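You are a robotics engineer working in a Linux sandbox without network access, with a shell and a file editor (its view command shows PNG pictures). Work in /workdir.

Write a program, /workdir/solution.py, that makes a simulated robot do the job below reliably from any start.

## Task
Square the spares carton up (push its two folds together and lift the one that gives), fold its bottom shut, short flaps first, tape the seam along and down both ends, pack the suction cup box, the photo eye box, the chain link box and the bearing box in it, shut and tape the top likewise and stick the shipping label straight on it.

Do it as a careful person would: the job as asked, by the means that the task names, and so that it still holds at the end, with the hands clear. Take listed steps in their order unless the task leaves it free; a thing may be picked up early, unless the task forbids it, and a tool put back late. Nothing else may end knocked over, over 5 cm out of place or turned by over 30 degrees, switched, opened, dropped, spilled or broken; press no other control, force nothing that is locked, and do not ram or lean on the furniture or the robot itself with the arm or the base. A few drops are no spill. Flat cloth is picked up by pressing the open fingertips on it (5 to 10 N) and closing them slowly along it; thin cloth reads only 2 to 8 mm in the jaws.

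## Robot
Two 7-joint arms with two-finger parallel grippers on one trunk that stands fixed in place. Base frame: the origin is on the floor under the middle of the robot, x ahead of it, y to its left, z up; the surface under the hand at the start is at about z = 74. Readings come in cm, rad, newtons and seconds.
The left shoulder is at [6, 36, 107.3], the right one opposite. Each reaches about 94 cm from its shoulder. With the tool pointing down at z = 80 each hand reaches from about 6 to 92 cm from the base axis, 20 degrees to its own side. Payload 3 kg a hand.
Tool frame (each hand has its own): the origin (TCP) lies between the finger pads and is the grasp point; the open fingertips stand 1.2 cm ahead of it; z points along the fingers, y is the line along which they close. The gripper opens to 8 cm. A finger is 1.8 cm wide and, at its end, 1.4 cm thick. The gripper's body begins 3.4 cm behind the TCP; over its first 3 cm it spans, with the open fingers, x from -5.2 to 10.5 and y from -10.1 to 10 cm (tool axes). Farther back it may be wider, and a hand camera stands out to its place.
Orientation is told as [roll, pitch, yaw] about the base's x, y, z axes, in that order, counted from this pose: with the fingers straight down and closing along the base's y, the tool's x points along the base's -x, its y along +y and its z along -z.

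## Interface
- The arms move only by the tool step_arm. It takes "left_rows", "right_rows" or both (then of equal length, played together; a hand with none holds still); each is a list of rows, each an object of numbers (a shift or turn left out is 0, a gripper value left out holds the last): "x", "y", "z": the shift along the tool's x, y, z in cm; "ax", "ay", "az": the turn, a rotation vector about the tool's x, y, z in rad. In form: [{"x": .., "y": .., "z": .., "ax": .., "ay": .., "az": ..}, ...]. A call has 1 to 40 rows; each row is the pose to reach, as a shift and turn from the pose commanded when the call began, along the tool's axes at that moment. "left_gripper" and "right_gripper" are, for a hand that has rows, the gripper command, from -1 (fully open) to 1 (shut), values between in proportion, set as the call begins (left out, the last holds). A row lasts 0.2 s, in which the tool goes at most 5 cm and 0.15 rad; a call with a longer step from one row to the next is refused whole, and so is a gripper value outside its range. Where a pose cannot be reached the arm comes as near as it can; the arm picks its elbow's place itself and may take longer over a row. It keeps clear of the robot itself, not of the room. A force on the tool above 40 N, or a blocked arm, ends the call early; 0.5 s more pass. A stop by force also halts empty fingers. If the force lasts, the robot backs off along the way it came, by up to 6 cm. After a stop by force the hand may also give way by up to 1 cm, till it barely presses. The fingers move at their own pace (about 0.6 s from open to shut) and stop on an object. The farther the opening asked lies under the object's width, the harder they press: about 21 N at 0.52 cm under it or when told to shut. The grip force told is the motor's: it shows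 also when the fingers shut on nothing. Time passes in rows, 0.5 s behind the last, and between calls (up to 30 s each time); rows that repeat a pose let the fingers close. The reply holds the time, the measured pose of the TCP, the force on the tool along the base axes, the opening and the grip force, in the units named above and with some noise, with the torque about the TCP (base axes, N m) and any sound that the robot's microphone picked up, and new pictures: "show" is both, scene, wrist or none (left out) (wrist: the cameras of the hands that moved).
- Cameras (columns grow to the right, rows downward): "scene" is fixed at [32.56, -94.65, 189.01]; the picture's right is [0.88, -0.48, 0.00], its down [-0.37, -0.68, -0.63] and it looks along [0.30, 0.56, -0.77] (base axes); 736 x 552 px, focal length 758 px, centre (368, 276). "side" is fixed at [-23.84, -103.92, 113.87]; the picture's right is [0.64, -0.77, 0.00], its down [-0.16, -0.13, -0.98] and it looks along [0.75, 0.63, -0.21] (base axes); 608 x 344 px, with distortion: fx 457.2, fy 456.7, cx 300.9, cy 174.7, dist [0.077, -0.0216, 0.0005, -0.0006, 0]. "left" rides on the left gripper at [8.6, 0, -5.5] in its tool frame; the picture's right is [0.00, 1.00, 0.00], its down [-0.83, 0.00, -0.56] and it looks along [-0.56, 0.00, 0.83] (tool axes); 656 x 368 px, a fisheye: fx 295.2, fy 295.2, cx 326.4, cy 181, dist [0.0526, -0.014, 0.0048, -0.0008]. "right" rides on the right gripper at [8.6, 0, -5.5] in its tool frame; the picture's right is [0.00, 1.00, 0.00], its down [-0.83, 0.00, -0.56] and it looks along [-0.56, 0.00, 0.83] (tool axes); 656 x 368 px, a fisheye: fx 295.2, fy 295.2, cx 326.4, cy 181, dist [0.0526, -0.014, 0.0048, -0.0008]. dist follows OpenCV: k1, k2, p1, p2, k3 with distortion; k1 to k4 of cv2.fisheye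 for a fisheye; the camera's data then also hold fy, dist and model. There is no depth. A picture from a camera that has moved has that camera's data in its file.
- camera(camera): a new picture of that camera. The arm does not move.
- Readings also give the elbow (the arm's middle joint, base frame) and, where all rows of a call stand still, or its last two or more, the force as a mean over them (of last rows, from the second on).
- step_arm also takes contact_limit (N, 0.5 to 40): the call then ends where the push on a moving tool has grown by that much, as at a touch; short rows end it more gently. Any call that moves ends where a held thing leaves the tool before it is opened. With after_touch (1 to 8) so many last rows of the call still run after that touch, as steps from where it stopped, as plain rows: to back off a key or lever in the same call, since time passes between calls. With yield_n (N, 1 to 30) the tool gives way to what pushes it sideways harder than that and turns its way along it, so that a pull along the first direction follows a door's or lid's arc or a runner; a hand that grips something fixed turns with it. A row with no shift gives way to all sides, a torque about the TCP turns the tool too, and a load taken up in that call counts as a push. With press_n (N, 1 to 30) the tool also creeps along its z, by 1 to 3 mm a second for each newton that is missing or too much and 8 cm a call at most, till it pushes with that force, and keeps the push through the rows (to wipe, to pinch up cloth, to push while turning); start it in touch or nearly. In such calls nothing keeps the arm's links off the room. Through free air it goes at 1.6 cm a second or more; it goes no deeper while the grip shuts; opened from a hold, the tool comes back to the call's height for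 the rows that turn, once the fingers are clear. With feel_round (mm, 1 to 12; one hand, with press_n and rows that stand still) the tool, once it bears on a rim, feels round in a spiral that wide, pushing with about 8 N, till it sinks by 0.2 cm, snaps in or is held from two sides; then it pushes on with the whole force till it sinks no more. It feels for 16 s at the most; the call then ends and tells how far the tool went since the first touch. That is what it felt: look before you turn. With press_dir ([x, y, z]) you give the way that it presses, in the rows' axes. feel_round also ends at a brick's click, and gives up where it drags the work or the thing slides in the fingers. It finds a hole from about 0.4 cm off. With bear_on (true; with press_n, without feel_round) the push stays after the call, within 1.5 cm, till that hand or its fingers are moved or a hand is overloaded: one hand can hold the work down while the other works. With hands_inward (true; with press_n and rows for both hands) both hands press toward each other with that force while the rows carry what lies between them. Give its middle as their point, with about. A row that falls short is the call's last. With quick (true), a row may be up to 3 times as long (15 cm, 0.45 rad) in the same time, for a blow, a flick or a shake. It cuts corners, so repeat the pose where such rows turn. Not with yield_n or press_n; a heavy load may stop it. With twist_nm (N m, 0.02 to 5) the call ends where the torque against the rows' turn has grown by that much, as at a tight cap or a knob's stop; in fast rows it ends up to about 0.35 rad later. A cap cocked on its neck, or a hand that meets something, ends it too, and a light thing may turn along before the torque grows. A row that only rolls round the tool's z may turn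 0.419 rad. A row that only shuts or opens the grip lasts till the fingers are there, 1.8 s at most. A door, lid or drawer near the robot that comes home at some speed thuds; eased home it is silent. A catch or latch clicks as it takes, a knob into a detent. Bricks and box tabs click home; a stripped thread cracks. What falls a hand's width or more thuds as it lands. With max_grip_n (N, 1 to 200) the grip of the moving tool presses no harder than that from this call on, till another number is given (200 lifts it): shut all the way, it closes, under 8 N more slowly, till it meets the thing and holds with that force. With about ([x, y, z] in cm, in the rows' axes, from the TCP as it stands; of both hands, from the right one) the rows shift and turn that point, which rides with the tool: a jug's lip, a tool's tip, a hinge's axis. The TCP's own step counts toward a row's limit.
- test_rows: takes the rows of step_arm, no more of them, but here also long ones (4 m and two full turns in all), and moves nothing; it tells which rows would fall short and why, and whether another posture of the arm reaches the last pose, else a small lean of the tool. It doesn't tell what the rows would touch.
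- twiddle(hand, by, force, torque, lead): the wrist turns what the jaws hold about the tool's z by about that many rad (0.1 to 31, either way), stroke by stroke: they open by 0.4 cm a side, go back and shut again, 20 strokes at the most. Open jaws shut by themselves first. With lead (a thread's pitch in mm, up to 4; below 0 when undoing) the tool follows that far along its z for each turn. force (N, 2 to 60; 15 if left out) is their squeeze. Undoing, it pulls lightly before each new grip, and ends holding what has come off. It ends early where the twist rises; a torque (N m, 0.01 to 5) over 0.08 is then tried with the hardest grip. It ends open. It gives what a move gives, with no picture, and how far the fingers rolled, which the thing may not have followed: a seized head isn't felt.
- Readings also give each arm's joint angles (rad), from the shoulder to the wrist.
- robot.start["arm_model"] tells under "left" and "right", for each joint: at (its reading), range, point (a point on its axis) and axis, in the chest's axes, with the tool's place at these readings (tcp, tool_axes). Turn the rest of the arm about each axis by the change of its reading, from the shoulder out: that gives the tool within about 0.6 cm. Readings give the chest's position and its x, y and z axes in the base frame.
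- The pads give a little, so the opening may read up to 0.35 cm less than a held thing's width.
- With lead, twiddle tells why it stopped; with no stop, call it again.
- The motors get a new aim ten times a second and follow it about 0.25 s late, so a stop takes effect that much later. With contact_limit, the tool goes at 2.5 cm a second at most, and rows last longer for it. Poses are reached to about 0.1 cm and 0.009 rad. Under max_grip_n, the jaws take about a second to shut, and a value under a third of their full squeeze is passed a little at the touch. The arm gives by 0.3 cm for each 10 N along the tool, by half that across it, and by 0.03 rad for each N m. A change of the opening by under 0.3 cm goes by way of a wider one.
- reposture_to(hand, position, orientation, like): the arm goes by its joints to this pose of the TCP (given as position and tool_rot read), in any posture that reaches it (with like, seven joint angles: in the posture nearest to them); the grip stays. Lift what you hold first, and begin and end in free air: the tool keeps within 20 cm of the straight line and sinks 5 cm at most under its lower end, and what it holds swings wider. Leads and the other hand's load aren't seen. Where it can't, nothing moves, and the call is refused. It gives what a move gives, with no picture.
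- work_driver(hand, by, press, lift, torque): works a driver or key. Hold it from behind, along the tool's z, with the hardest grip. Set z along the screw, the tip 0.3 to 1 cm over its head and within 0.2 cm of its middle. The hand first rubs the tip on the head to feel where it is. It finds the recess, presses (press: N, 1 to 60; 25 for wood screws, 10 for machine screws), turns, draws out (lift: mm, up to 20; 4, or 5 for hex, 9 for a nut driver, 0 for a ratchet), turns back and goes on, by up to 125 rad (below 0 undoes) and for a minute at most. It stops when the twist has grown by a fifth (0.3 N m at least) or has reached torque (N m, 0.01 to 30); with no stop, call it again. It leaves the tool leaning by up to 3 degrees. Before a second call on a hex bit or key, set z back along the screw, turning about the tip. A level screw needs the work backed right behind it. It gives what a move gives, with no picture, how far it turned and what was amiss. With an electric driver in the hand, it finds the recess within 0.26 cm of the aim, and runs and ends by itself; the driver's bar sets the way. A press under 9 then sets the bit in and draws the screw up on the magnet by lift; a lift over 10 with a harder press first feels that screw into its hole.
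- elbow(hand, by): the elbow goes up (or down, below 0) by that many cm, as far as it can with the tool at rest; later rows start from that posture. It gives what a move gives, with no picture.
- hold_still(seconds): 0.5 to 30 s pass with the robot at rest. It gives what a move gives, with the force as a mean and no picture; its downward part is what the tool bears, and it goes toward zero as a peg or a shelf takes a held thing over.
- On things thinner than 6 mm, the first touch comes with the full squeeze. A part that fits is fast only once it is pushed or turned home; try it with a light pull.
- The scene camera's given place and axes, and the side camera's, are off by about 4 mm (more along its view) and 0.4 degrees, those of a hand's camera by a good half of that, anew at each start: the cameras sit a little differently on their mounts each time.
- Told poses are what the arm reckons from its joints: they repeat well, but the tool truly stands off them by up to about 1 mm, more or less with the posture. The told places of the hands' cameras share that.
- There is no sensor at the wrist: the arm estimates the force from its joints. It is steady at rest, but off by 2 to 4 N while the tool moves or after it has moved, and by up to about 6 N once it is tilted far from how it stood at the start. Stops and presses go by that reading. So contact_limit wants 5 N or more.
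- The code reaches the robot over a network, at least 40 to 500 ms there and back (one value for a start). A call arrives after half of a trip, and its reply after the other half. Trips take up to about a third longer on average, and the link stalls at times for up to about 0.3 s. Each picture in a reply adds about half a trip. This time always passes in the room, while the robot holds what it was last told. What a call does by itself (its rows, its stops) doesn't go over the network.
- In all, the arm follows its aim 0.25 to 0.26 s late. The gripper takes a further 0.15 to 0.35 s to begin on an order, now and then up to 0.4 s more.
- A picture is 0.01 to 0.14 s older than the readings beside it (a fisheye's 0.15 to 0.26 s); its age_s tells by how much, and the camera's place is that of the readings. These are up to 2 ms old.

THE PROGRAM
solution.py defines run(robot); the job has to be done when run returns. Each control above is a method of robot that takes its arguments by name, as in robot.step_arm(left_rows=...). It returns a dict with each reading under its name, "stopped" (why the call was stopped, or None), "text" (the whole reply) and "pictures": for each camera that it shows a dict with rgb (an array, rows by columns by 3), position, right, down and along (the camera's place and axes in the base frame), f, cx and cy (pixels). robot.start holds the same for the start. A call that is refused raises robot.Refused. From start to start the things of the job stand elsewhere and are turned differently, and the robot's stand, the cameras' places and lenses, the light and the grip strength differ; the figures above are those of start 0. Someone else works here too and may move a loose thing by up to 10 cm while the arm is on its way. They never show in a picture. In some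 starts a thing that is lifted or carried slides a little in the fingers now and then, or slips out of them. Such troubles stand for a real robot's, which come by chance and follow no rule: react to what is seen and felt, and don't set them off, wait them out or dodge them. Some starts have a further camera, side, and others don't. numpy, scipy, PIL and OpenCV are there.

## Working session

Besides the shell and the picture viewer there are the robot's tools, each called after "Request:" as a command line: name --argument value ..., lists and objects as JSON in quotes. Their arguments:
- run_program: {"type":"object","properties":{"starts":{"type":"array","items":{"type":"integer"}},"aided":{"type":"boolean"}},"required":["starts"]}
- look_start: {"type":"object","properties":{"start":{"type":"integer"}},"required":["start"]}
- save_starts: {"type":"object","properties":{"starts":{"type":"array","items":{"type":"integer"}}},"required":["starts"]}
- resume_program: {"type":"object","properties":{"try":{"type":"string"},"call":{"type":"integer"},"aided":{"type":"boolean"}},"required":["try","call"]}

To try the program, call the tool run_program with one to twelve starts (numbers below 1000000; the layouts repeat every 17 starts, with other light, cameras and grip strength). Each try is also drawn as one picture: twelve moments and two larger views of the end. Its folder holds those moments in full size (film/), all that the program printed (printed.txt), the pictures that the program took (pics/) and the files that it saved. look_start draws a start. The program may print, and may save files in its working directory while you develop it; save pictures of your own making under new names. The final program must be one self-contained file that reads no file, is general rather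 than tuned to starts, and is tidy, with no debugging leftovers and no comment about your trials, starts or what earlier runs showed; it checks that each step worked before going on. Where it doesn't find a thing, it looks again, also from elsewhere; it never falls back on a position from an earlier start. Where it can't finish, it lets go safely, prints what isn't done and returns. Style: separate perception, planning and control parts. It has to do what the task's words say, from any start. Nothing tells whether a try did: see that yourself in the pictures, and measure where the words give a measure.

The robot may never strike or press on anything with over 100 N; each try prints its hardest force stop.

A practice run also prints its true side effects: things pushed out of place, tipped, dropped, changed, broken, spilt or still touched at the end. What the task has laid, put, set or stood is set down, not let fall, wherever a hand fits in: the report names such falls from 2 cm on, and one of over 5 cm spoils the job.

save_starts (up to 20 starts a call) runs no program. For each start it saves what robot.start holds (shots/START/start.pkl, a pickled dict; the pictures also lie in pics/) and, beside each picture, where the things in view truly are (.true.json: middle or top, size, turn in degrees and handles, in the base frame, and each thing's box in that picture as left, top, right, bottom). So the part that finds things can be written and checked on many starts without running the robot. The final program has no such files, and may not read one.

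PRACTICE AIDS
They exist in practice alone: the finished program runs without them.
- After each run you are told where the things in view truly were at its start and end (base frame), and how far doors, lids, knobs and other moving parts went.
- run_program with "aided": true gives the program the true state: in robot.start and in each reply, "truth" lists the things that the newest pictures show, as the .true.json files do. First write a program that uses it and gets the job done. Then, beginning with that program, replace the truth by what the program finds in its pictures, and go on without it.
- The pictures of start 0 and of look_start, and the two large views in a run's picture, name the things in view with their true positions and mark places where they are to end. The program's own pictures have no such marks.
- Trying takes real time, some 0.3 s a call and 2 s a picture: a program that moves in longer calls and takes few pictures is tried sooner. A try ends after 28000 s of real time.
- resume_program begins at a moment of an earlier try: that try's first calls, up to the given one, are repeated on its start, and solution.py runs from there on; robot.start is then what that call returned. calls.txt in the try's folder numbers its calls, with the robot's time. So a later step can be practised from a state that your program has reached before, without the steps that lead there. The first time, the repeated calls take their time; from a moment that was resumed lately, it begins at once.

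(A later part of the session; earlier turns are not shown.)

```bash
cd /workdir; cat src/6_routines.py
```

```text
# ================================================== planning: how the hands move

class Waypoint(NamedTuple):
    left: Pose = None
    right: Pose = None
    load: object = None         # the thing that the hands move, as it then stands

    def poses(self):
        return {hand: pose for hand, pose in zip(HANDS, self) if pose is not None}


class Stroke(NamedTuple):
    """A routine is a list of strokes. Its first one is in free air, with the work in view."""
    waypoints: tuple
    speed: float = 12.0         # cm/s
    gap: float = None           # of the fingers, set as the stroke begins
    dwell: float = 0.0          # seconds of rest at its end
    limit: float = None         # push that tells of an unplanned touch
    holds: float = None         # thickness that has to be between the fingers afterwards
    press: np.ndarray = None    # force that takes the place of the waypoints' position along it


def stroke(*waypoints, **how):
    return Stroke(waypoints, **how)


def pinch(waypoint, thickness=None):
    return stroke(waypoint, gap=0.0, dwell=0.8, holds=thickness)


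TOUCH = 12.0
END_OF = {LEFT: LEFT_FLAP, RIGHT: RIGHT_FLAP}
MID_TIP, CAMERA_TIP, BACK_TIP = (np.array([x, 0, TIP]) for x in (0, TIP_SIDE, -TIP_SIDE))


def touching(frame, point, axes, fingertip):
    """The tool with these axes and a point of its fingertips at a point, both told in a frame."""
    return frame @ at(*point, axes) @ at(*-fingertip)


def pushing(carton, which, angle, lever, axes, fingertip=MID_TIP, aside=0.0, onto_face=1.0):
    """The tool with a fingertip on the outer face of a flap; its axes are told in the wall's frame."""
    axes = ry(angle) @ axes
    stand_off = BOARD + onto_face * np.abs(axes[0, :2]) @ (TIP_SIDE, FINGER / 2)
    return touching(carton.flap(which, angle), (stand_off, aside, lever), axes, fingertip)


def gliding(carton, spot, count=8):
    """The carton on its way to a spot, just over the bench."""
    return [carton.toward(spot, share).moved(up=0.7) for share in np.linspace(0, 1, count)]


def dragging(carton, spot, turn_by=1.0):
    """Slides the flat carton under the fingertips; it has turned at that share of the way."""
    def on_top(flat, up=0.0):
        height = flat.wall(BACK_FLAP).p[2] + BOARD + TIP + up
        return Waypoint(right=at(*flat.pose.p[:2], height, hanging(flat.pose.yaw - 90)), load=flat)

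    def between(step):
        turned = carton.pose.toward(spot.pose, min(1.0, step / steps / turn_by))
        return replace(spot, pose=Pose(mix(carton.pose.p, spot.pose.p, step / steps), turned.R) @ at(y=sway * (step % 2)))

    steps = 14
    sway = max(0, 0.9 * carton.pose.angle(spot.pose) - carton.pose.distance(spot.pose)) / steps     # it turns only while it slides
    return [stroke(on_top(carton, 16), gap=WIDE_OPEN),
            stroke(on_top(carton, 1)),
            stroke(on_top(between(0)), press=-12 * UP, dwell=1.6),
            stroke(*(on_top(between(step + 1)) for step in range(steps)), speed=3.5, press=-12 * UP),
            stroke(on_top(spot, 14))]


def opening(carton):
    """Pushes the folds of the flat carton together and lifts the right one."""
    ground = at(*carton.wall(FRONT_FLAP).p[:2], BENCH_Z, rz(carton.pose.yaw))

    def left(y, z, tilt=6.0):
        return touching(ground, (0, y, z), hanging(90, -tilt), BACK_TIP)

    def right(y, z):
        return touching(ground, (0, y, z), hanging(-90), BACK_TIP)

    def under_fold(skew, slack, below):
        return right(-10.8 - 2 * HALF_WIDTH * cos(skew) - slack, 2 * HALF_WIDTH * sin(skew) - below)

    def raising(share):
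        return Waypoint(left(11.5, 0.3 + 1.5 * share, 6 + 22 * min(1, 1.2 * share)),
                        under_fold(mix(26, 82, share), min(0.3, 1.5 * share), 0.35 + 1.8 * share))

    inward = ground.R[:, 1]
    return [stroke(Waypoint(left(12.3, 16), right(-27.2, 16)), gap=2.8),
            stroke(Waypoint(left(12.3, 2), right(-27.2, 2))),
            stroke(Waypoint(left(12.3, 0.3), right(-27.2, 0.25)), limit=TOUCH),
            stroke(Waypoint(left(11.5, 0.3), right(-26.5, 0.25)), speed=4),
            stroke(Waypoint(right=right(-25.4, 0.25)), press=10 * inward, dwell=1.6),
            stroke(Waypoint(right=right(-25.0, 0.25)), press=26 * inward, dwell=0.8),
            stroke(Waypoint(right=right(-25.0, 2.75)), press=26 * inward, speed=1.0),
            stroke(Waypoint(right=right(-24.3, 6.25)), press=10 * inward, speed=1.25),
            stroke(*(raising(share) for share in shares(24)), dwell=1.0),
            stroke(*(Waypoint(right=under_fold(mix(82, 36, share), 0.3 + share, 2.15 - share)) for share in shares(12))),
            stroke(Waypoint(left(15, 20, 10), right(-28.5, 20)))]


def standing_up(carton, spot):
    """Takes the opened carton by its upper near flap and sets it on its far flaps."""
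    def by_flap(tube, pitch, back=0.0, up=0.0):
        tool = tube.flap(BACK_FLAP, 0) @ at(0, -6, 6.2 + back, ry(pitch) @ hanging(90, 35))
        return Waypoint(right=tool.raised(up), load=tube)

    def rising(share):
        tube, tilt = carton.toward(spot, share), 90 * share
        lowest = (HALF_WIDTH * sin(tube.skew) + 2 * BOARD) * cos(tilt) + (LONG_CREASE + FLAP) * sin(tilt)
        return by_flap(tube.moved(up=BENCH_Z + lowest + 1.0 - tube.pose.p[2]), max(0.0, 20 - tilt))

    return [stroke(by_flap(carton, 38, back=3, up=14), gap=3.2),
            stroke(by_flap(carton, 20, back=4)),
            stroke(by_flap(carton, 20), limit=TOUCH),
            pinch(by_flap(carton, 20), 2 * BOARD),
            stroke(*(rising(share) for share in shares(18)), holds=2 * BOARD),
            stroke(by_flap(spot, 0), speed=2),
            stroke(by_flap(spot, 0), gap=1.2, dwell=0.4),
            stroke(by_flap(spot, 0, up=4), speed=6)]


def by_short_flaps(carton, up=0.0, splay=None):
    def tool(which):
        angle = carton.flaps[which] if splay is None else -splay
        return (carton.flap(which, angle) @ at(0, 0, 6, ry(max(0, angle + 5)) @ hanging(-90))).raised(up)

    return Waypoint(tool(LEFT_FLAP), tool(RIGHT_FLAP), carton)


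def carrying_by_flaps(carton, spot, overbend=None, splay=5.0):
    """Takes the open carton to a spot; walls that are bent over on the way spring back to square."""
    def carried(start, end, count):
        return (by_short_flaps(tube, splay=5) for tube in gliding(start, end, count))

    if overbend is None:
        way = [stroke(*carried(carton, spot, 14))]
    else:
        bent = replace(spot.moved(yaw=(90 - overbend) / 3), skew=overbend)
        way = [stroke(*carried(carton, bent, 24), dwell=2.0), stroke(*carried(bent, spot, 9))]
    return [stroke(by_short_flaps(carton, 11), gap=np.interp(carton.skew, (25, 60), (2.0, 4.0))),
            stroke(by_short_flaps(carton, 3.2)),
            stroke(by_short_flaps(carton), limit=TOUCH),
            pinch(by_short_flaps(carton), 2 * BOARD),
            *way,
            stroke(by_short_flaps(spot, splay=5), speed=2, holds=2 * BOARD),
            stroke(by_short_flaps(spot, splay=splay), by_short_flaps(spot, splay=5), speed=2),
            stroke(by_short_flaps(spot, splay=5), gap=3.2, dwell=0.4),
            stroke(by_short_flaps(spot, 5, splay=5), speed=8)]


def by_ends(carton, slack, tilt=16.0, height=3.0):
    """Both hands with their fingertips at the end walls."""
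    fingertip = np.array([TIP_SIDE * np.clip((tilt - 90) / 4, -1, 1), 0, TIP])
    point = (BOARD + slack, 0, height - TIP_SIDE - fingertip[0])
    return Waypoint(*(touching(carton.wall(END_OF[hand]), point, hanging(0, -tilt), fingertip) for hand in HANDS), carton)


SQUEEZED = -0.32


def carrying_by_ends(carton, spot):
    return [stroke(by_ends(carton, 1.5, 6, 17), gap=WIDE_OPEN),
            stroke(by_ends(carton, 1.5), limit=TOUCH),
            stroke(by_ends(carton, SQUEEZED), speed=2),
            stroke(*(by_ends(tube, SQUEEZED) for tube in gliding(carton, spot, 14))),
            stroke(by_ends(spot, SQUEEZED), by_ends(spot, 2), speed=2.5),
            stroke(by_ends(spot, 3, height=16))]


def turning_over(carton, spot):
    """Rolls the carton between both hands about its long axis."""
    axis = at(0, 0, 1.0)
    aloft = Pose(np.array([spot.pose.p[0] - 4, spot.pose.p[1] + 1, BENCH_Z + 22]), spot.pose.R)
    rolled, landed = aloft @ at(axes=ry(180)), spot.pose @ at(axes=ry(180)) @ axis

    def held(pose, tilt, slack=SQUEEZED):
        return by_ends(replace(carton, pose=pose @ axis.inverse()), slack, tilt, axis.p[2] + TIP_SIDE)

    start = carton.pose @ axis
    return [stroke(by_ends(carton, 2, 30, 16), gap=WIDE_OPEN),
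            stroke(held(start, 40, 1.5), limit=TOUCH),
            stroke(held(start, 40), speed=2),
            stroke(*(held(start.toward(aloft, share), mix(40, 75, share)) for share in shares(12))),
            stroke(*(held(aloft @ at(axes=ry(180 * share)), mix(75, 110, share)) for share in shares(30))),
            stroke(held(rolled.toward(landed, 0.5), 110), held(landed.raised(1), 110), speed=8),
            stroke(held(landed.raised(0.05), 110), speed=1.5),
            stroke(held(landed, 110, 3), speed=3.5),
            stroke(held(landed.raised(22), 110, 6)._replace(load=None))]


def flaring(carton):
    """Bends the front flap outward, so that the hand's camera finds room over it."""
    def steadying(up=0.0):
        return (carton.flap(BACK_FLAP) @ at(0, 0, 4.7, hanging(90))).raised(up)

    def bending(angle, up=0.0):
        axes = ry(-angle) @ hanging(0, -np.interp(angle, (30, 110), (30, 8)))
        return touching(carton.flap(FRONT_FLAP, -angle), (-BOARD, 0, 6), axes, CAMERA_TIP).raised(up)

    def swing(start, end):
        return (Waypoint(right=bending(mix(start, end, share))) for share in shares(abs(end - start) / 6))

    return [stroke(Waypoint(steadying(12), bending(40, 16))),
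            stroke(Waypoint(left=steadying(4.5)), gap=4.0),
            stroke(Waypoint(left=steadying()), limit=TOUCH),
            pinch(Waypoint(left=steadying()), 2 * BOARD),
            stroke(Waypoint(right=bending(-12, 5)), Waypoint(right=bending(-12)), gap=WIDE_OPEN, speed=8),
            stroke(*swing(-12, 128), dwell=2.5),
            stroke(*swing(128, 60), Waypoint(right=bending(60, 18))),
            stroke(Waypoint(left=steadying()), gap=3.0, dwell=0.4),
            stroke(Waypoint(left=steadying(8)))]


def folding_short_flaps(carton):
    """Both at once and well past flat, each by the inner finger of a hand that straddles its wall."""
    def both(angle, up=0.0):
        share = np.clip((angle + 15) / 143, 0, 1)
        axes = ry(5 * (1 - share ** 2)) @ hanging(-90)
        inner_tip = MID_TIP + (0, (WIDE_OPEN + FINGER) / 2, 0)
        return Waypoint(*(pushing(carton, END_OF[hand], angle, mix(5.5, 3.3, share), axes, inner_tip, aside=-3.2).raised(up)
                          for hand in HANDS))

    first = min(0, carton.flaps[LEFT_FLAP], carton.flaps[RIGHT_FLAP]) - 15
    return [stroke(both(first, 12), gap=WIDE_OPEN),
            stroke(both(first, 3)),
            stroke(both(first), limit=TOUCH),
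            stroke(*(both(mix(first, 128, share)) for share in shares(24)), dwell=1.6),
            stroke(both(128, 14))]


def folding_long_flaps(carton):
    """The right hand keeps the short flaps down till the back flap lies on them."""
    def on_edge(which, angle, sink=0.4, up=0.0):
        onto_face = np.interp(angle, (35, 80), (0, 1))
        axes = hanging(0, -np.interp(angle, (0, 50), (12, 30)))
        return pushing(carton, which, angle, FLAP - sink - 0.9 * onto_face, axes, aside=4, onto_face=onto_face) @ at(z=-up)

    def on_face(angle, lever=5.8, up=0.0):
        return pushing(carton, FRONT_FLAP, angle, lever, hanging(0, -np.interp(angle, (-80, 0), (50, 25)))).raised(up)

    def on_short_flaps(up):
        return touching(carton.pose, (-4.7, 0, SHORT_CREASE + BOARD + up), hanging(180), MID_TIP)

    def edge_fold(hand, which, last):
        first = carton.flaps[which] - 1
        return [stroke(Waypoint(**{hand: on_edge(which, first, 0, 0.8)}), gap=2.0),
                stroke(Waypoint(**{hand: on_edge(which, first)}), speed=1),
                stroke(*(Waypoint(**{hand: on_edge(which, mix(first, last, share))}) for share in shares(24)))]

    if carton.flaps[FRONT_FLAP] > -20:
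        front = edge_fold(RIGHT, FRONT_FLAP, 91)
    else:
        below = carton.flaps[FRONT_FLAP] - 21
        front = [stroke(Waypoint(right=on_face(below, 10.5, 10)), Waypoint(right=on_face(below, 10.5))),
                 stroke(Waypoint(right=on_face(below)), speed=5),
                 stroke(*(Waypoint(right=on_face(mix(below, 95, share))) for share in shares(32)))]
    return [stroke(Waypoint(on_edge(BACK_FLAP, carton.flaps[BACK_FLAP], 0, 10), on_short_flaps(17)), gap=WIDE_OPEN),
            stroke(Waypoint(right=on_short_flaps(6))),
            stroke(Waypoint(right=on_short_flaps(-0.3)), speed=5),
            *edge_fold(LEFT, BACK_FLAP, 92),
            stroke(Waypoint(right=on_short_flaps(10)), speed=8),
            *front,
            stroke(front[-1].waypoints[-1], dwell=6.0),
            stroke(Waypoint(on_edge(BACK_FLAP, 20, 0, 4), on_edge(FRONT_FLAP, 20, 0, 4)), speed=7)]


def on_seam(carton, along, lean, up, across=0.0):
    return Waypoint(left=touching(carton.pose, (across, along, LID + up), hanging(90, -lean), CAMERA_TIP))


def holding_shut(carton):
    """The left hand presses both long flaps down, after bringing the one that stands higher inward."""
    back, front = carton.flaps[BACK_FLAP], carton.flaps[FRONT_FLAP]
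    higher = min(back, front, 50)
    across = np.sign(front - back) * np.interp(higher, (35, 50), (2.5, 0))
    edge = FLAP * cos(higher)
    return [stroke(on_seam(carton, 5, 25, 16, across), gap=WIDE_OPEN),
            stroke(on_seam(carton, 5, 25, edge + 1, across)),
            stroke(on_seam(carton, 5, 25, edge - 0.5, across), on_seam(carton, 5, 25, 4.3), on_seam(carton, 5, 25, -0.8), speed=3)]


GUN_GRIP = at(-7.2, -1.7, 0, hanging(180, -37))     # the tool in the gun's frame
GUN_SAG = at(axes=ry(-4))                           # while it is carried flat
GUN_UPRIGHT = np.array([[0, 0, -1.0], [0, -1, 0], [-1, 0, 0]])


def gun_way(gun, held):
    """From the gun's place on the bench up into free air."""
    steps = ((0, 1), (4, 4)) if gun.stands else ((0, 2.5), (0, 7), (6, 15))
    places = [gun.pose.raised(up) @ at(-back) for back, up in steps]
    return [Waypoint(right=place @ held @ GUN_SAG, load=Gun(place)) for place in places]


def over_gun(gun, back=3.0, off=17.0):
    return Waypoint(right=gun.pose @ at(-back, 0, off) @ GUN_GRIP)


def taking_gun(gun):
    return [stroke(over_gun(gun), gap=5.2),
            stroke(over_gun(gun, 0, 5)),
            stroke(over_gun(gun, 0, 0), limit=TOUCH),
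            pinch(over_gun(gun, 0, 0), Gun.GRIP_WIDTH),
            stroke(*gun_way(gun, GUN_GRIP), speed=10, holds=Gun.GRIP_WIDTH)]


def toppling_gun(gun, way, hand, axes):
    """Tips a gun that stands on its edge onto its side."""
    def at_roll(ahead, back=0.0):
        tip = gun.pose.to_base(Gun.ROLL) + ahead * way + rz(gun.pose.heading) @ (2.5, 0, 3.2)
        return Waypoint(**{hand: touching(at(), tip, axes, MID_TIP + back * UP)})

    return [stroke(at_roll(-6.5, 13), gap=1.0),
            stroke(at_roll(-6.5), limit=TOUCH),
            stroke(at_roll(2), speed=2.5),
            stroke(at_roll(2, 13))]


def returning_gun(gun, held):
    way, tool = gun_way(gun, held)[::-1], gun.pose @ held
    return [stroke(way[0], holds=Gun.GRIP_WIDTH),
            stroke(*way[1:], speed=10),
            stroke(Waypoint(right=tool), speed=2),
            stroke(Waypoint(right=tool), gap=6.0, dwell=0.6),
            stroke(Waypoint(right=tool.raised(5)), over_gun(gun))]


def relaying_gun(gun, place, facing, follow, laps):
    """Draws the gun up by its butt till it hangs between the fingers, and trails it down at a place, hub up.

    facing is 1 with the camera toward the gun's head, else -1; the hand follows the butt's arc by that share,
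    and turns by so many laps more than it has to.
    """
    length = Gun.ROLLER[0] + Gun.ROLLER_RADIUS - Gun.BUTT[0]

    def arc(lying, azimuth, facing, follow):
        butt, ahead = lying.pose.to_base(Gun.BUTT), lying.pose.R[:, 0]
        return [Pose(butt + follow * length * (1 - cos(angle)) * ahead + (length * sin(angle) + Gun.HEIGHT * (cos(angle) - 1)) * UP,
                     hanging(azimuth, facing * angle * 3 / 8)) for angle in range(0, 81, 5)]

    def through(*poses, **how):
        return stroke(*(Waypoint(right=pose) for pose in poses), **how)

    azimuth, last_facing = gun.pose.heading + 90 * (1 - facing), facing if gun.hub_up else -facing
    turn = wrapped(place.pose.heading + 90 * (1 - last_facing) - azimuth) + 360 * laps
    up, down = arc(gun, azimuth, facing, follow), arc(place, azimuth + turn, last_facing, 1.15)[::-1]
    aloft = [Pose(mix(up[-1].p, down[0].p, share) + 2.5 * UP, hanging(azimuth + turn * share, 30 * mix(facing, last_facing, share)))
             for share in np.linspace(0, 1, 17)]
    return [through(up[0].raised(17), gap=5.2),
            through(up[0].raised(5)),
            through(up[0], limit=TOUCH),
            pinch(Waypoint(right=up[0]), Gun.GRIP_WIDTH),
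            through(*up, speed=7, holds=Gun.GRIP_WIDTH),
            through(*aloft, speed=8, holds=Gun.GRIP_WIDTH),
            through(*down, speed=6),
            through(down[-1], gap=5.2, dwell=0.6),
            through(down[-1].raised(17))]


def roller_at(carton, held, along, up, pitch):
    """The gun's roller over the seam, its handle pitched toward the way it goes."""
    gun = carton.pose @ at(0, along, LID + up, rx(-pitch) @ GUN_UPRIGHT) @ at(*-Gun.ROLLER)
    return Waypoint(right=gun @ held, load=Gun(gun))


def by_label(hand, label, back, up, pitch):
    """The fingers above and below the near end of a label that lies at this pose."""
    axes = ry(pitch - 90) @ hanging(-90 if hand == LEFT else 90)
    return Waypoint(**{hand: label @ at(-back, 0, up, axes)})


def taking_label(hand, label):
    def tool(back, up, pitch):
        return by_label(hand, label.pose, back, up, pitch)

    return [stroke(tool(18, 11, 33), gap=2.0),
            stroke(tool(9, 1.2, 33)),
            stroke(tool(5.4, 0.5, 33), tool(5.1, 1.15, 27), speed=2),
            pinch(tool(5.1, 1.15, 27)),
            stroke(tool(6.1, 2.65, 27), tool(10.1, 5.15, 27), speed=2.5),
            stroke(tool(15, 16, 27), speed=6)]


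def label_place(carton, hand=RIGHT):
    return carton.pose @ at(3.4, 0, LID, rz(-90 if hand == LEFT else 90))


def laying_label(hand, carton):
    def tool(back, up, pitch):
        return by_label(hand, label_place(carton, hand), back, up, pitch)

    return [stroke(tool(5, 13, 35)),
            stroke(tool(4.4, 8, 40), speed=5),
            stroke(tool(4.4, 5, 45), tool(4.4, 2.3, 47), speed=2.5),
            stroke(tool(4.6, 2.6, 47), gap=1.2, dwell=0.6),
            stroke(tool(9, 2.8, 47), speed=1.5),
            stroke(tool(12, 12, 47), speed=8)]


def dabbing_label(place):
    """Presses the label on, from its middle outward."""
    def tool(along, up=0.0):
        return Waypoint(right=touching(place, (along, 0, up), hanging(180, -8), CAMERA_TIP))

    routine = [stroke(tool(0, 14), gap=3.0)]
    for along in (0.0, -3.8, 3.8):
        routine += [stroke(tool(along, 2), tool(along, 0.3), speed=6),
                    stroke(tool(along), press=-9 * UP, dwell=1.4),
                    stroke(tool(along, 2))]
    return routine + [stroke(tool(0, 14))]


class Grasp(NamedTuple):
    hand: str
    tool: Pose          # in the box's frame
    width: float
    gap: float

    def on(self, box, up=0.0, held=True):
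        load = replace(box, pose=box.pose.raised(up))
        return Waypoint(load=load if held else None, **{self.hand: load.pose @ self.tool})


def taking_box(box, grasp):
    return [stroke(Waypoint(**{grasp.hand: box.pose @ grasp.tool @ at(z=-12)}), gap=grasp.gap),
            stroke(grasp.on(box, 3, held=False)),
            stroke(grasp.on(box, held=False), limit=TOUCH),
            pinch(grasp.on(box), grasp.width),
            stroke(grasp.on(box, 1.5), speed=5, holds=grasp.width)]


def setting_box(box, grasp, descent, height):
    """Carries a box that was just taken, its underside at that height, and lowers it through some places."""
    def aloft(share):
        pose = drawn_in(grasp.hand, box.pose, nearer).toward(descent[0].pose, share)
        return grasp.on(replace(box, pose=pose), height + box.size[2] / 2 - pose.p[2])

    place, lift = descent[-1], height - BENCH_Z
    nearer = np.clip(box.pose.p[0] - 66, 0, max(0, 1.5 * (lift - 10)))
    return [stroke(grasp.on(box, min(lift, 9)), *(aloft(share) for share in np.linspace(0, 1, 7)), speed=14, holds=grasp.width),
            stroke(grasp.on(descent[0], min(lift, 11.5))),
            stroke(*(grasp.on(lower) for lower in descent), limit=TOUCH),
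            stroke(grasp.on(place, held=False), gap=min(WIDE_OPEN, grasp.width + 1.4), dwell=0.6),
            stroke(grasp.on(place, 3, held=False), speed=6),
            stroke(aloft(1.0)._replace(load=None))]


def sliding_box(box, place, hand, axes, push=7.0):
    """Draws a box over the bench under the shut fingertips."""
    trailing = -0.6 * unit(place.pose.p - box.pose.p)
    lowest = MID_TIP + np.r_[np.clip(-5 * axes[2, :2], -1, 1) * (TIP_SIDE, FINGER), 0]

    def on_top(where, up=0.0, back=0.0):
        tool = touching(at(*where.pose.p + trailing), (0, 0, box.size[2] / 2 + up), axes, lowest)
        return Waypoint(**{hand: tool @ at(z=-back)})

    return [stroke(on_top(box, back=11), gap=3.0),
            stroke(on_top(box, 3), on_top(box, 0.6), gap=0.0, speed=8),
            stroke(on_top(box), press=-push * UP, dwell=1.4),
            stroke(on_top(place), press=-push * UP, speed=3),
            stroke(on_top(place, 3), on_top(place, back=11))]
```

```bash
cd /workdir; cat src/7_places.py
```

```text
# ============================================= planning: where the work is done

def keyframes(routine):
    """Every few waypoints of a routine."""
    return [waypoint for step in routine for waypoint in step.waypoints[:-1:4] + step.waypoints[-1:]]


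def path_of(hand, routine):
    return [waypoint.poses()[hand] for waypoint in keyframes(routine) if hand in waypoint.poses()]


def room_taken(waypoint):
    hands = [placed(hand_balls(WIDE_OPEN), pose) for pose in waypoint.poses().values()]
    return np.vstack(hands + ([balls_of(waypoint.load.blocks())] if waypoint.load is not None else []))


def choose_spot(world, wish, work, ahead=(-6, 2), aside=(-8, 8), turns=(0,), on_bench=7):
    """The spot nearest to the wish where the work has reach, room and the bench under it; else the best one."""
    fixtures = world.blocks(without=[world.carton, *world.boxes.values()])

    def margins(spot):
        yield (spot.pose.p[0] - world.bench.front - on_bench) / 2
        waypoints = keyframes(work(spot))
        for waypoint in waypoints[::-1]:
            yield min(4 * (reach(hand, pose) - 0.35) for hand, pose in waypoint.poses().items())
            yield clearance(room_taken(waypoint), fixtures) - 1.5

    changes = itertools.product(np.arange(ahead[0], ahead[1] + 1, 1), np.arange(aside[0], aside[1] + 1, 2), turns)
    best, best_margin = None, -np.inf
    for change in sorted(changes, key=lambda change: norm(np.multiply(change, (1, 1, 0.3)))):
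        spot, worst = wish.moved(*change), 0.0
        for margin in margins(spot):
            worst = min(worst, margin)
            if worst <= best_margin:
                break
        else:
            best, best_margin = spot, worst
        if best_margin > -0.1:
            break
    return best


FLARED = (0.0, 0.0, -76.0, 0.0)
FOLDED = (48.0, 85.0, 48.0, 85.0)


class Layout:
    """Where the carton stands for each part of the job, and the room that the job needs just over the bench."""

    def __init__(self, world):
        self.world, self.room = world, np.empty((0, 4))
        self.opening = self.reserve(Carton.lying(64, -27.5, 0), opening, ahead=(-5, 2), on_bench=4)
        self.drag_turn = max((1.0, 0.5), key=self.room_to_drag)
        self.add(dragging(world.carton, self.opening, self.drag_turn))
        opened = Carton.lying(*self.opening.pose.p[:2], 0, skew=26)
        self.standing = self.reserve(Carton.on_flaps(66, -18, 20, skew=26), lambda spot: standing_up(opened, spot))
        self.folding = self.reserve(Carton.on_flaps(65, -14, 58), lambda spot: (
            carrying_by_flaps(self.standing, spot, overbend=137) + folding_short_flaps(spot) + folding_long_flaps(spot)))
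        self.taping = self.reserve(Carton.on_flaps(66, -16, 30), lambda spot: (
            carrying_by_ends(self.folding, spot) + holding_shut(replace(spot, flaps=FOLDED))))
        self.turned = self.reserve(Carton.on_bottom(66, -15, 5), lambda spot: turning_over(replace(self.taping, flaps=SHUT), spot))
        self.packing = self.reserve(Carton.on_bottom(65, -7, 57, flaps=FLARED), self.work_at_packing, turns=(-10, 0, 10))
        self.aside = choose_spot(world, Carton.on_bottom(65, -25, 20), lambda spot: carrying_by_flaps(self.packing, spot))
        self.sealing = Carton.on_bottom(*self.taping.pose.p[:2], self.taping.pose.yaw)
        self.add(carrying_by_ends(replace(self.packing, flaps=FOLDED), self.sealing))
        self.labelling = choose_spot(world, Carton.on_bottom(64, -35, 10, flaps=SHUT), lambda spot: (
            carrying_by_ends(self.sealing, spot) + laying_label(label_hand(world.feeder), spot) + dabbing_label(label_place(spot))))

    def work_at_packing(self, spot):
        upright = replace(spot, flaps=OPEN)
        reaching_in = [stroke(*(Waypoint(left=spot.pose @ at(slot.hand_at, 0, z, hanging(180, slot.lean))) for z in (0, 18)))
                       for slot in SLOTS.values()]
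        return carrying_by_flaps(self.turned, upright) + flaring(upright) + reaching_in + folding_long_flaps(spot)

    def room_to_drag(self, turn_by):
        fixtures = self.world.blocks(without=[self.world.carton, *self.world.boxes.values()])
        way = dragging(self.world.carton, self.opening, turn_by)[3].waypoints
        return min(clearance(balls_of(waypoint.load.blocks()), fixtures) for waypoint in way)

    def reserve(self, wish, work, **freedom):
        spot = choose_spot(self.world, wish, work, **freedom)
        self.add(work(spot))
        return spot

    def add(self, routine):
        balls = np.vstack([room_taken(waypoint) for waypoint in keyframes(routine)])
        self.room = np.vstack([self.room, balls[balls[:, 2] - balls[:, 3] < BENCH_Z + 6]])


class Slot(NamedTuple):
    """The boxes go into the carton as two stacks between the short flaps, where the floor is even."""
    side: int           # 1 at the back wall, -1 at the front wall
    length: float       # room across the seam
    hand_at: float      # place of the TCP across the seam
    lean: float


SLOTS = {SUCTION_CUPS: Slot(1, 9.2, -0.1, 10), PHOTO_EYE: Slot(1, 9.2, 0.3, 6),
         CHAIN_LINKS: Slot(-1, 5.3, -4.3, 23), BEARINGS: Slot(-1, 5.3, -4.3, 14)}
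WIDEST_GRASP = 7.2
FAR_LIMIT = 90.0        # what stands behind the things of the job is not known


def sides_of(box):
    """Turns of the hand about a box, with the box's length and width as the hand then has it."""
    length, width = box.size[:2]
    turns = ((0, length, width), (180, length, width), (90, width, length), (270, width, length))
    return [turn for turn in turns if turn[2] <= WIDEST_GRASP]


def packing_grasps(box, slot):
    for turn, length, width in sides_of(box):
        if length <= slot.length:
            middle = slot.side * (HALF_WIDTH - length / 2)
            offset = np.clip(middle - slot.hand_at, 1.1 - length / 2, length / 2 - 1.1)
            yield LEFT, at(0, 0, box.size[2] / 2 - 0.1, rz(turn)) @ at(offset, 0, 0, hanging(0, slot.lean)), width


def shifting_grasps(box):
    for depth, lean, hand, (turn, length, width) in itertools.product((0.8, 0.1), (0, 20, -20, 45), HANDS, sides_of(box)):
        for offset in (0, 1.4 - length / 2, length / 2 - 1.4):
            yield hand, at(0, 0, box.size[2] / 2 - depth, rz(turn)) @ at(offset, 0, 0, hanging(0, lean)), width


def palm_is_free(poses, thing, obstacles):
    """Whether the hand's body clears the bench, a thing, the other things and whatever stands behind them."""
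    x, _, z, radius = (palm := np.vstack([placed(PALM, pose) for pose in poses])).T
    return ((x + radius - (z - BENCH_Z) / 4).max() < max(FAR_LIMIT, thing.pose.p[0] + 2) and (z - radius).min() > BENCH_Z + 0.8
            and clearance(palm, obstacles + thing.solids()) >= 0.9)


def usable_grasps(box, options, obstacles):
    """Those that are in reach and free, with how much room they leave, in the order of the options."""
    for hand, tool, width in options:
        pose = box.pose @ tool
        poses = [pose, pose.raised(3), pose @ at(z=-7), pose.raised(8), pose @ at(z=-12)]
        if palm_is_free(poses, box, obstacles):
            room, gap = max((min(clearance(placed(hand_balls(gap), pose), obstacles), (gap - width) / 2), gap)
                            for gap in np.minimum(width + np.array([1.0, 1.6, 2.6]), WIDE_OPEN))
            if room >= 0.4 and min(reach(hand, pose), reach(hand, pose.raised(11)), reach(hand, poses[-1])) >= 0.3:
                yield room, Grasp(hand, tool, width, gap)


def packing_grasp(world, carton, spare, box):
    """The roomiest grasp with which the left hand can take a box to the carton, or None."""
    gone = [world.boxes.get(other) for other in SPARES[:SPARES.index(spare) + 1]]
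    obstacles = world.blocks(without=[world.carton, *gone]) + carton.blocks()
    options = [option for option in packing_grasps(box, SLOTS[spare])
               if -172 < wrapped((box.pose @ option[1]).heading - carton.pose.yaw - 180) < 20]
    return max(usable_grasps(box, options, obstacles), key=lambda found: round(found[0], 1), default=(0, None))[1]


def well_placed(world, layout, spare, box, to_spare=0.0):
    """Whether a box is out of the way and can be packed from where it lies."""
    return (clearance(layout.room, box.blocks()) >= 1.0 + to_spare
            and packing_grasp(world, layout.packing, spare, replace(box, pose=box.pose.moved(to_spare, -to_spare))) is not None
            and packing_grasp(world, layout.packing, spare, box) is not None)


def is_free(world, spare, place, room):
    balls = balls_of(place.blocks())
    return (balls[:, 0].min() > world.bench.front + 1 and balls[:, 1].max() < world.bench.left - 1
            and clearance(balls, world.blocks(without=[world.boxes[spare]])) >= room)


def free_places(world, spare, y_range):
    """Places for a box, the most out of the way first."""
    box = world.boxes[spare]
    turns = [turn for turn in wrapped(np.arange(0, 360, 90) - box.pose.yaw) if abs(turn) < 120]
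    grid = itertools.product(np.arange(world.bench.front + 4, 84, 1.5), np.arange(*y_range, 1.5), turns)
    for x, y, turn in sorted(grid, key=lambda spot: abs(spot[2]) / 90 - 0.3 * spot[0] - spot[1]):
        place = box.moved(*(x, y) - box.pose.p[:2], turn)
        if is_free(world, spare, place, 2.0):
            yield place


def shifting_plan(world, layout, spare):
    """A grasp and a better place for a box, or None. What only the right hand reaches is first brought near."""
    box = world.boxes[spare]
    obstacles = world.blocks(without=[box])
    grasps = [grasp for _, grasp in sorted(usable_grasps(box, shifting_grasps(box), obstacles),
                                           key=lambda found: -min(found[0], 0.8))]
    settled = [other for other in world.boxes if other != spare and well_placed(world, layout, other, world.boxes[other])]

    def good(place):
        after = replace(world, boxes={**world.boxes, spare: place})
        return well_placed(after, layout, spare, place, 1.0) and all(well_placed(after, layout, other, after.boxes[other])
                                                                     for other in settled)

    def near(place):
        return any(usable_grasps(place, packing_grasps(place, SLOTS[spare]), obstacles))

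    by_left = [grasp for grasp in grasps if grasp.hand == LEFT]
    places = filter(good, free_places(world, spare, (4, 32))) if by_left else filter(near, free_places(world, spare, (-10, 10)))
    for place in places if grasps else ():
        for grasp in (by_left or grasps)[:12]:
            tools = [box.pose.toward(place.pose, share).raised(8) @ grasp.tool for share in np.linspace(0, 1, 7)]
            if any(usable_grasps(place, [grasp[:3]], obstacles)) and best_posture(grasp.hand, tools)[1] > 0.1:
                return grasp, place
    return None


def with_fingertips(work, thing, obstacles):
    """The routine work(hand, axes) for a hand that gets at a thing with as little lean as it can, or None."""
    leans = ((0, 0), (20, 0), (0, 15), (0, -15), (20, 15), (20, -15), (35, 0), (48, 0), (35, 25), (35, -25))
    for (outward, sideways), hand, azimuth in itertools.product(leans, HANDS, range(90, 450, 30)):
        x, y, _ = thing.pose.p - MIRROR[hand] @ SHOULDER
        routine = work(hand, rz(np.degrees(np.arctan2(y, x))) @ ry(-outward) @ rx(sideways) @ hanging(azimuth))
        path = path_of(hand, routine)
        if palm_is_free(path, thing, obstacles) and reach(hand, path[0]) > 0.2 and best_posture(hand, path)[1] > 0.2:
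            return routine
    return None


def sliding_plan(world, spare):
    """A routine that draws a box to where it can be grasped; None if there is none, or no need."""
    box = world.boxes[spare]
    obstacles = world.blocks(without=[box])
    room = min(0.8, clearance(balls_of(box.blocks()), obstacles) - 0.2)

    def graspable(place):
        return any(found[0] > 0.75 for found in usable_grasps(place, shifting_grasps(box), obstacles))

    for distance, heading in () if graspable(box) else itertools.product((5, 8, 11, 14), (180, 150, 210, 120, 240, 90, 270, 45)):
        way = [box.moved(*distance * share * rz(heading)[:2, 0]) for share in shares(distance / 2)]
        if all(is_free(world, spare, place, room) for place in way) and graspable(way[-2]):
            if routine := with_fingertips(partial(sliding_box, box, way[-1]), box, obstacles):
                return routine
    return None


def carrying_height(world, spare, grasp, place):
    """The lowest level at which a box passes over everything on its way."""
    box = world.boxes[spare]
    for height in BENCH_Z + np.array([2.5, 5.5, 9.5, 20.0]):
        way = setting_box(box, grasp, [place], height)[0].waypoints
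        if clearance(np.vstack([room_taken(waypoint) for waypoint in way]), world.blocks(without=[box])) > 1.5:
            break
    return height


def descent_into(carton, packed, box, grasp, slot):
    """Places of a box on its way down into the carton: off the wall, at the wall, and as low as the hand goes."""
    axes = hanging(180, slot.lean) @ grasp.tool.R.T
    half = np.abs(axes) @ box.size / 2
    bounds = [(other.pose.p, np.abs(other.pose.R) @ other.size / 2) for other in packed]
    walls = replace(carton, pose=at()).blocks()
    for side in (slot.side, -slot.side):
        across = side * (HALF_WIDTH - 0.1 - half[0])
        under = [middle[2] + size[2] for middle, size in bounds
                 if (np.abs(middle[:2] - (across, 0)) < size[:2] + half[:2] - 0.2).all()]
        rest = max([FLOOR] + under) + half[2]
        clear = [z for z in rest + np.arange(0.15, 4.0, 0.1)
                 if clearance(placed(PALM, at(across, 0, z, axes) @ grasp.tool), walls[:2] + walls[6:8]) > 0.15]
        if clear and rest + half[2] < SHORT_CREASE:
            over = max([clear[0]] + [middle[2] + size[2] + half[2] + 0.5 for middle, size in bounds])
            return [replace(box, pose=carton.pose @ at(x, 0, z, axes))
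                    for x, z in ((across - 0.8 * side, over), (across, over), (across, clear[0]))]
    raise Trouble("no room is left in the carton")


# ====================================================== planning: ways of the arms

REST = {LEFT: at(48, 42, 114, hanging(150)), RIGHT: at(54, -56, 110, hanging(200))}
BACKDROP = Block(at(FAR_LIMIT + 1, 0, BENCH_Z, ry(14)) @ at(20, 0, 20), (20, 100, 20))


def viewpoint(target, azimuth, distance, slant):
    """The tool whose camera sees the target above its fingers, from that side and slant."""
    axes = hanging(azimuth, 24 - slant)
    eye = target + distance * (rz(azimuth) @ ry(slant) @ UP)
    return Pose(eye - axes @ CAMERA.p, axes)


def reachable_view(hand, target, azimuth, distance, slant, obstacles):
    for turn, farther in itertools.product((0, 25, -25, 50, -50, 90, -90), (0, 10, 20)):
        for pose in (viewpoint(target, azimuth + turn, distance + farther, slant + more) for more in (0, 15)):
            if reach(hand, pose) > 0.35 and clearance(placed(hand_balls(WIDE_OPEN), pose), obstacles + [BACKDROP]) > 3:
                return pose
    return None


def distance_between(balls, others):
    return (norm(balls[:, None, :3] - others[:, :3]) - balls[:, 3:] - others[:, 3]).min()


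def in_the_way(balls, routine):
    wrists = [[*pose.to_base((0, 0, -12)), 14] for waypoint in keyframes(routine) for pose in waypoint.poses().values()]
    return distance_between(balls, np.array(wrists)) < 6


def arm_balls(hand, joints, carried):
    tool, links = forward(hand, joints)
    return np.vstack([links, placed(carried, tool)])


def start_postures(paths):
    """Postures for the hands at the starts of their paths, the easiest first."""
    shunned = []
    for _ in range(3):
        found = {hand: best_posture(hand, path, shunned)[0] for hand, path in paths.items()}
        if any(posture is None for posture in found.values()):
            return
        shunned += found.values()
        if len(found) < 2 or distance_between(*(arm_balls(hand, found[hand], hand_balls(WIDE_OPEN)) for hand in HANDS)) > 1:
            yield found


def joint_ways(hand, start, goal, carried, obstacles, other_arm):
    """Lists of postures by which an arm gets to the goal without touching anything, the shortest first."""
    def room(joints):
        balls = arm_balls(hand, joints, carried)
        return np.array([clearance(balls, [block]) for block in obstacles + [BACKDROP]] + [distance_between(balls, other_arm) - 2])

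    def on_straight_way(share, up):
        tool, joints = forward(hand, start)[0].toward(forward(hand, goal)[0], share), mix(start, goal, share)
        found = nearest_posture(hand, drawn_in(hand, tool.raised(up), up / 3), joints)
        return joints if found is None else found

    @cache
    def free(first, second):
        steps = shares(np.abs(stops[second] - stops[first]).max() / 0.05)
        return all((room(mix(stops[first], stops[second], share)) >= needed).all() for share in np.r_[steps[3::7], steps])

    needed = np.minimum(2.5, np.minimum(room(start), room(goal)) - 0.3)
    vias = [on_straight_way(share, up) for share in np.linspace(0, 1, 5) for up in (0, 9, 20)] + [best_posture(hand, [REST[hand]])[0]]
    vias += list(np.clip(np.random.default_rng(0).normal(on_straight_way(0.5, 15), 0.4, (60, 7)), JOINT_MIN + 0.3, JOINT_MAX - 0.3))
    stops = np.array([goal, start] + [via for via in vias if (room(via) >= needed).all()])
    tools = [forward(hand, joints)[0].p for joints in stops]
    lengths = cdist(stops, stops) + cdist(tools, tools) / 15 + 0.1
    while (toward_goal := dijkstra(lengths.T, indices=0, return_predecessors=True)[1])[1] >= 0:
        way = [1]
        while way[-1]:
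            way.append(toward_goal[way[-1]])
        blocked = next((leg for leg in zip(way, way[1:]) if not free(*sorted(leg))), None)
        if blocked is None:
            yield stops[way]
        lengths[blocked or tuple(way[:2])] = np.inf


# ================================================ planning: what to do next

def is_at(thing, spot, within=3.0):
    return norm((thing.pose.p - spot.pose.p)[:2]) < within and thing.pose.angle(spot.pose) < 2.5 * within


def to_draw_near(carton, layout):
    """The next routine for the carton as it is, and the carton as it should then be; None when that is done."""
    if is_at(carton, layout.opening, 3.0 if carton.skew < 18 else 5.0):
        return None
    return dragging(carton, layout.opening, layout.drag_turn), layout.opening


def to_square(carton, layout):
    if carton.lies:
        if move := to_draw_near(carton, layout):
            return move
        if carton.skew < 18:
            return opening(carton), Carton.lying(*carton.pose.p[:2] + (0, 1.2), carton.pose.yaw, 26)
        spot = replace(layout.standing, skew=carton.skew)
        return standing_up(carton, spot), spot
    if abs(carton.skew - 90) > 6:
        return carrying_by_flaps(carton, layout.folding, 137 if carton.skew < 90 else 70), layout.folding
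    return None


def to_shut(carton, folding, taping):
    back, left, front, right = carton.flaps
    if min(back, front) < 25:
        if max(carton.flaps) < 25 and not is_at(carton, folding):
            return carrying_by_flaps(carton, folding), folding
        if min(left, right) < 56:
            return folding_short_flaps(carton), replace(carton, flaps=(back, 68.0, front, 68.0))
        return folding_long_flaps(carton), replace(carton, flaps=FOLDED)
    return to_stand(carton, taping, 2.0)


def to_stand(carton, spot, within=4.0, carrying=carrying_by_ends):
    return None if is_at(carton, spot, within) else (carrying(carton, spot), replace(spot, flaps=carton.flaps))


def to_receive(carton, layout):
    if carton.flaps == SHUT:
        return to_stand(carton, layout.taping) or (turning_over(carton, layout.turned), layout.turned)
    if move := to_stand(carton, layout.packing, 2.0, partial(carrying_by_flaps, splay=20)):
        return move
    if carton.flaps[FRONT_FLAP] > -68:
        return flaring(carton), carton.with_flap(FRONT_FLAP, FLARED[FRONT_FLAP])
    return None


def ease_at_gun(world, routine):
    """Below zero where the hand would touch something or the arm cannot follow."""
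    path = path_of(RIGHT, routine)
    free = clearance(np.vstack([placed(hand_balls(5.2), pose) for pose in path]), world.obstacles(without=[world.gun]) + [BACKDROP]) > 0
    return best_posture(RIGHT, path)[1] + 0.1 if free else -np.inf


def is_ready(world):
    return (world.gun.hub_up or world.gun.stands) and ease_at_gun(world, taking_gun(world.gun)) > 0


def to_topple(gun, world):
    """Rather toward the side where the gun finds more room, and else so that its hub comes up."""
    def room(way):
        balls = balls_of(gun.toppled(way).blocks())
        return min(clearance(balls, obstacles + [BACKDROP]), balls[:, 0].mean() - world.bench.front - 5, -1)

    obstacles = world.blocks(without=[gun])
    first, second = sorted((-gun.pose.R[:, 2], gun.pose.R[:, 2]), key=lambda way: -room(way))
    return with_fingertips(partial(toppling_gun, gun, first), gun, obstacles) or with_fingertips(partial(toppling_gun, gun, second), gun, obstacles)


def to_lay_ready(gun, world):
    """What is too far off to be lifted is first drawn near."""
    place = Gun(at(world.bench.front + 10, -55, BENCH_Z + Gun.HEIGHT, rz(-30)))
    options = [relaying_gun(gun, place, facing, follow, laps)
               for laps, facing, follow in itertools.product((0, 1, -1), (1, -1), (0.9, 0.4, 0, -0.4))]
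    best = max(options, key=lambda routine: round(ease_at_gun(world, routine), 1))
    if ease_at_gun(world, best) > -0.1:
        return best
    roll = Box(at(*gun.pose.to_base(Gun.ROLL)), (7.0, 7.0, 2 * Gun.HEIGHT), TAPE)
    nearer = roll.moved(*9 * unit(place.pose.p - gun.pose.to_base(Gun.BUTT))[:2])
    return with_fingertips(partial(sliding_box, roll, nearer, push=15.0), roll, world.blocks(without=[gun]))


def to_get_gun(world):
    """The routine that takes the gun or, where it rests awkwardly, brings it nearer to being taken."""
    gun = world.gun
    routine = taking_gun(gun) if is_ready(world) else to_topple(gun, world) if gun.stands else to_lay_ready(gun, world)
    if routine is None:
        raise Trouble("the tape gun lies where it cannot be taken")
    return routine


def label_hand(label):
    return max(HANDS, key=lambda hand: min(0.4, *(reach(hand, pose) for pose in path_of(hand, taking_label(hand, label)))))
```

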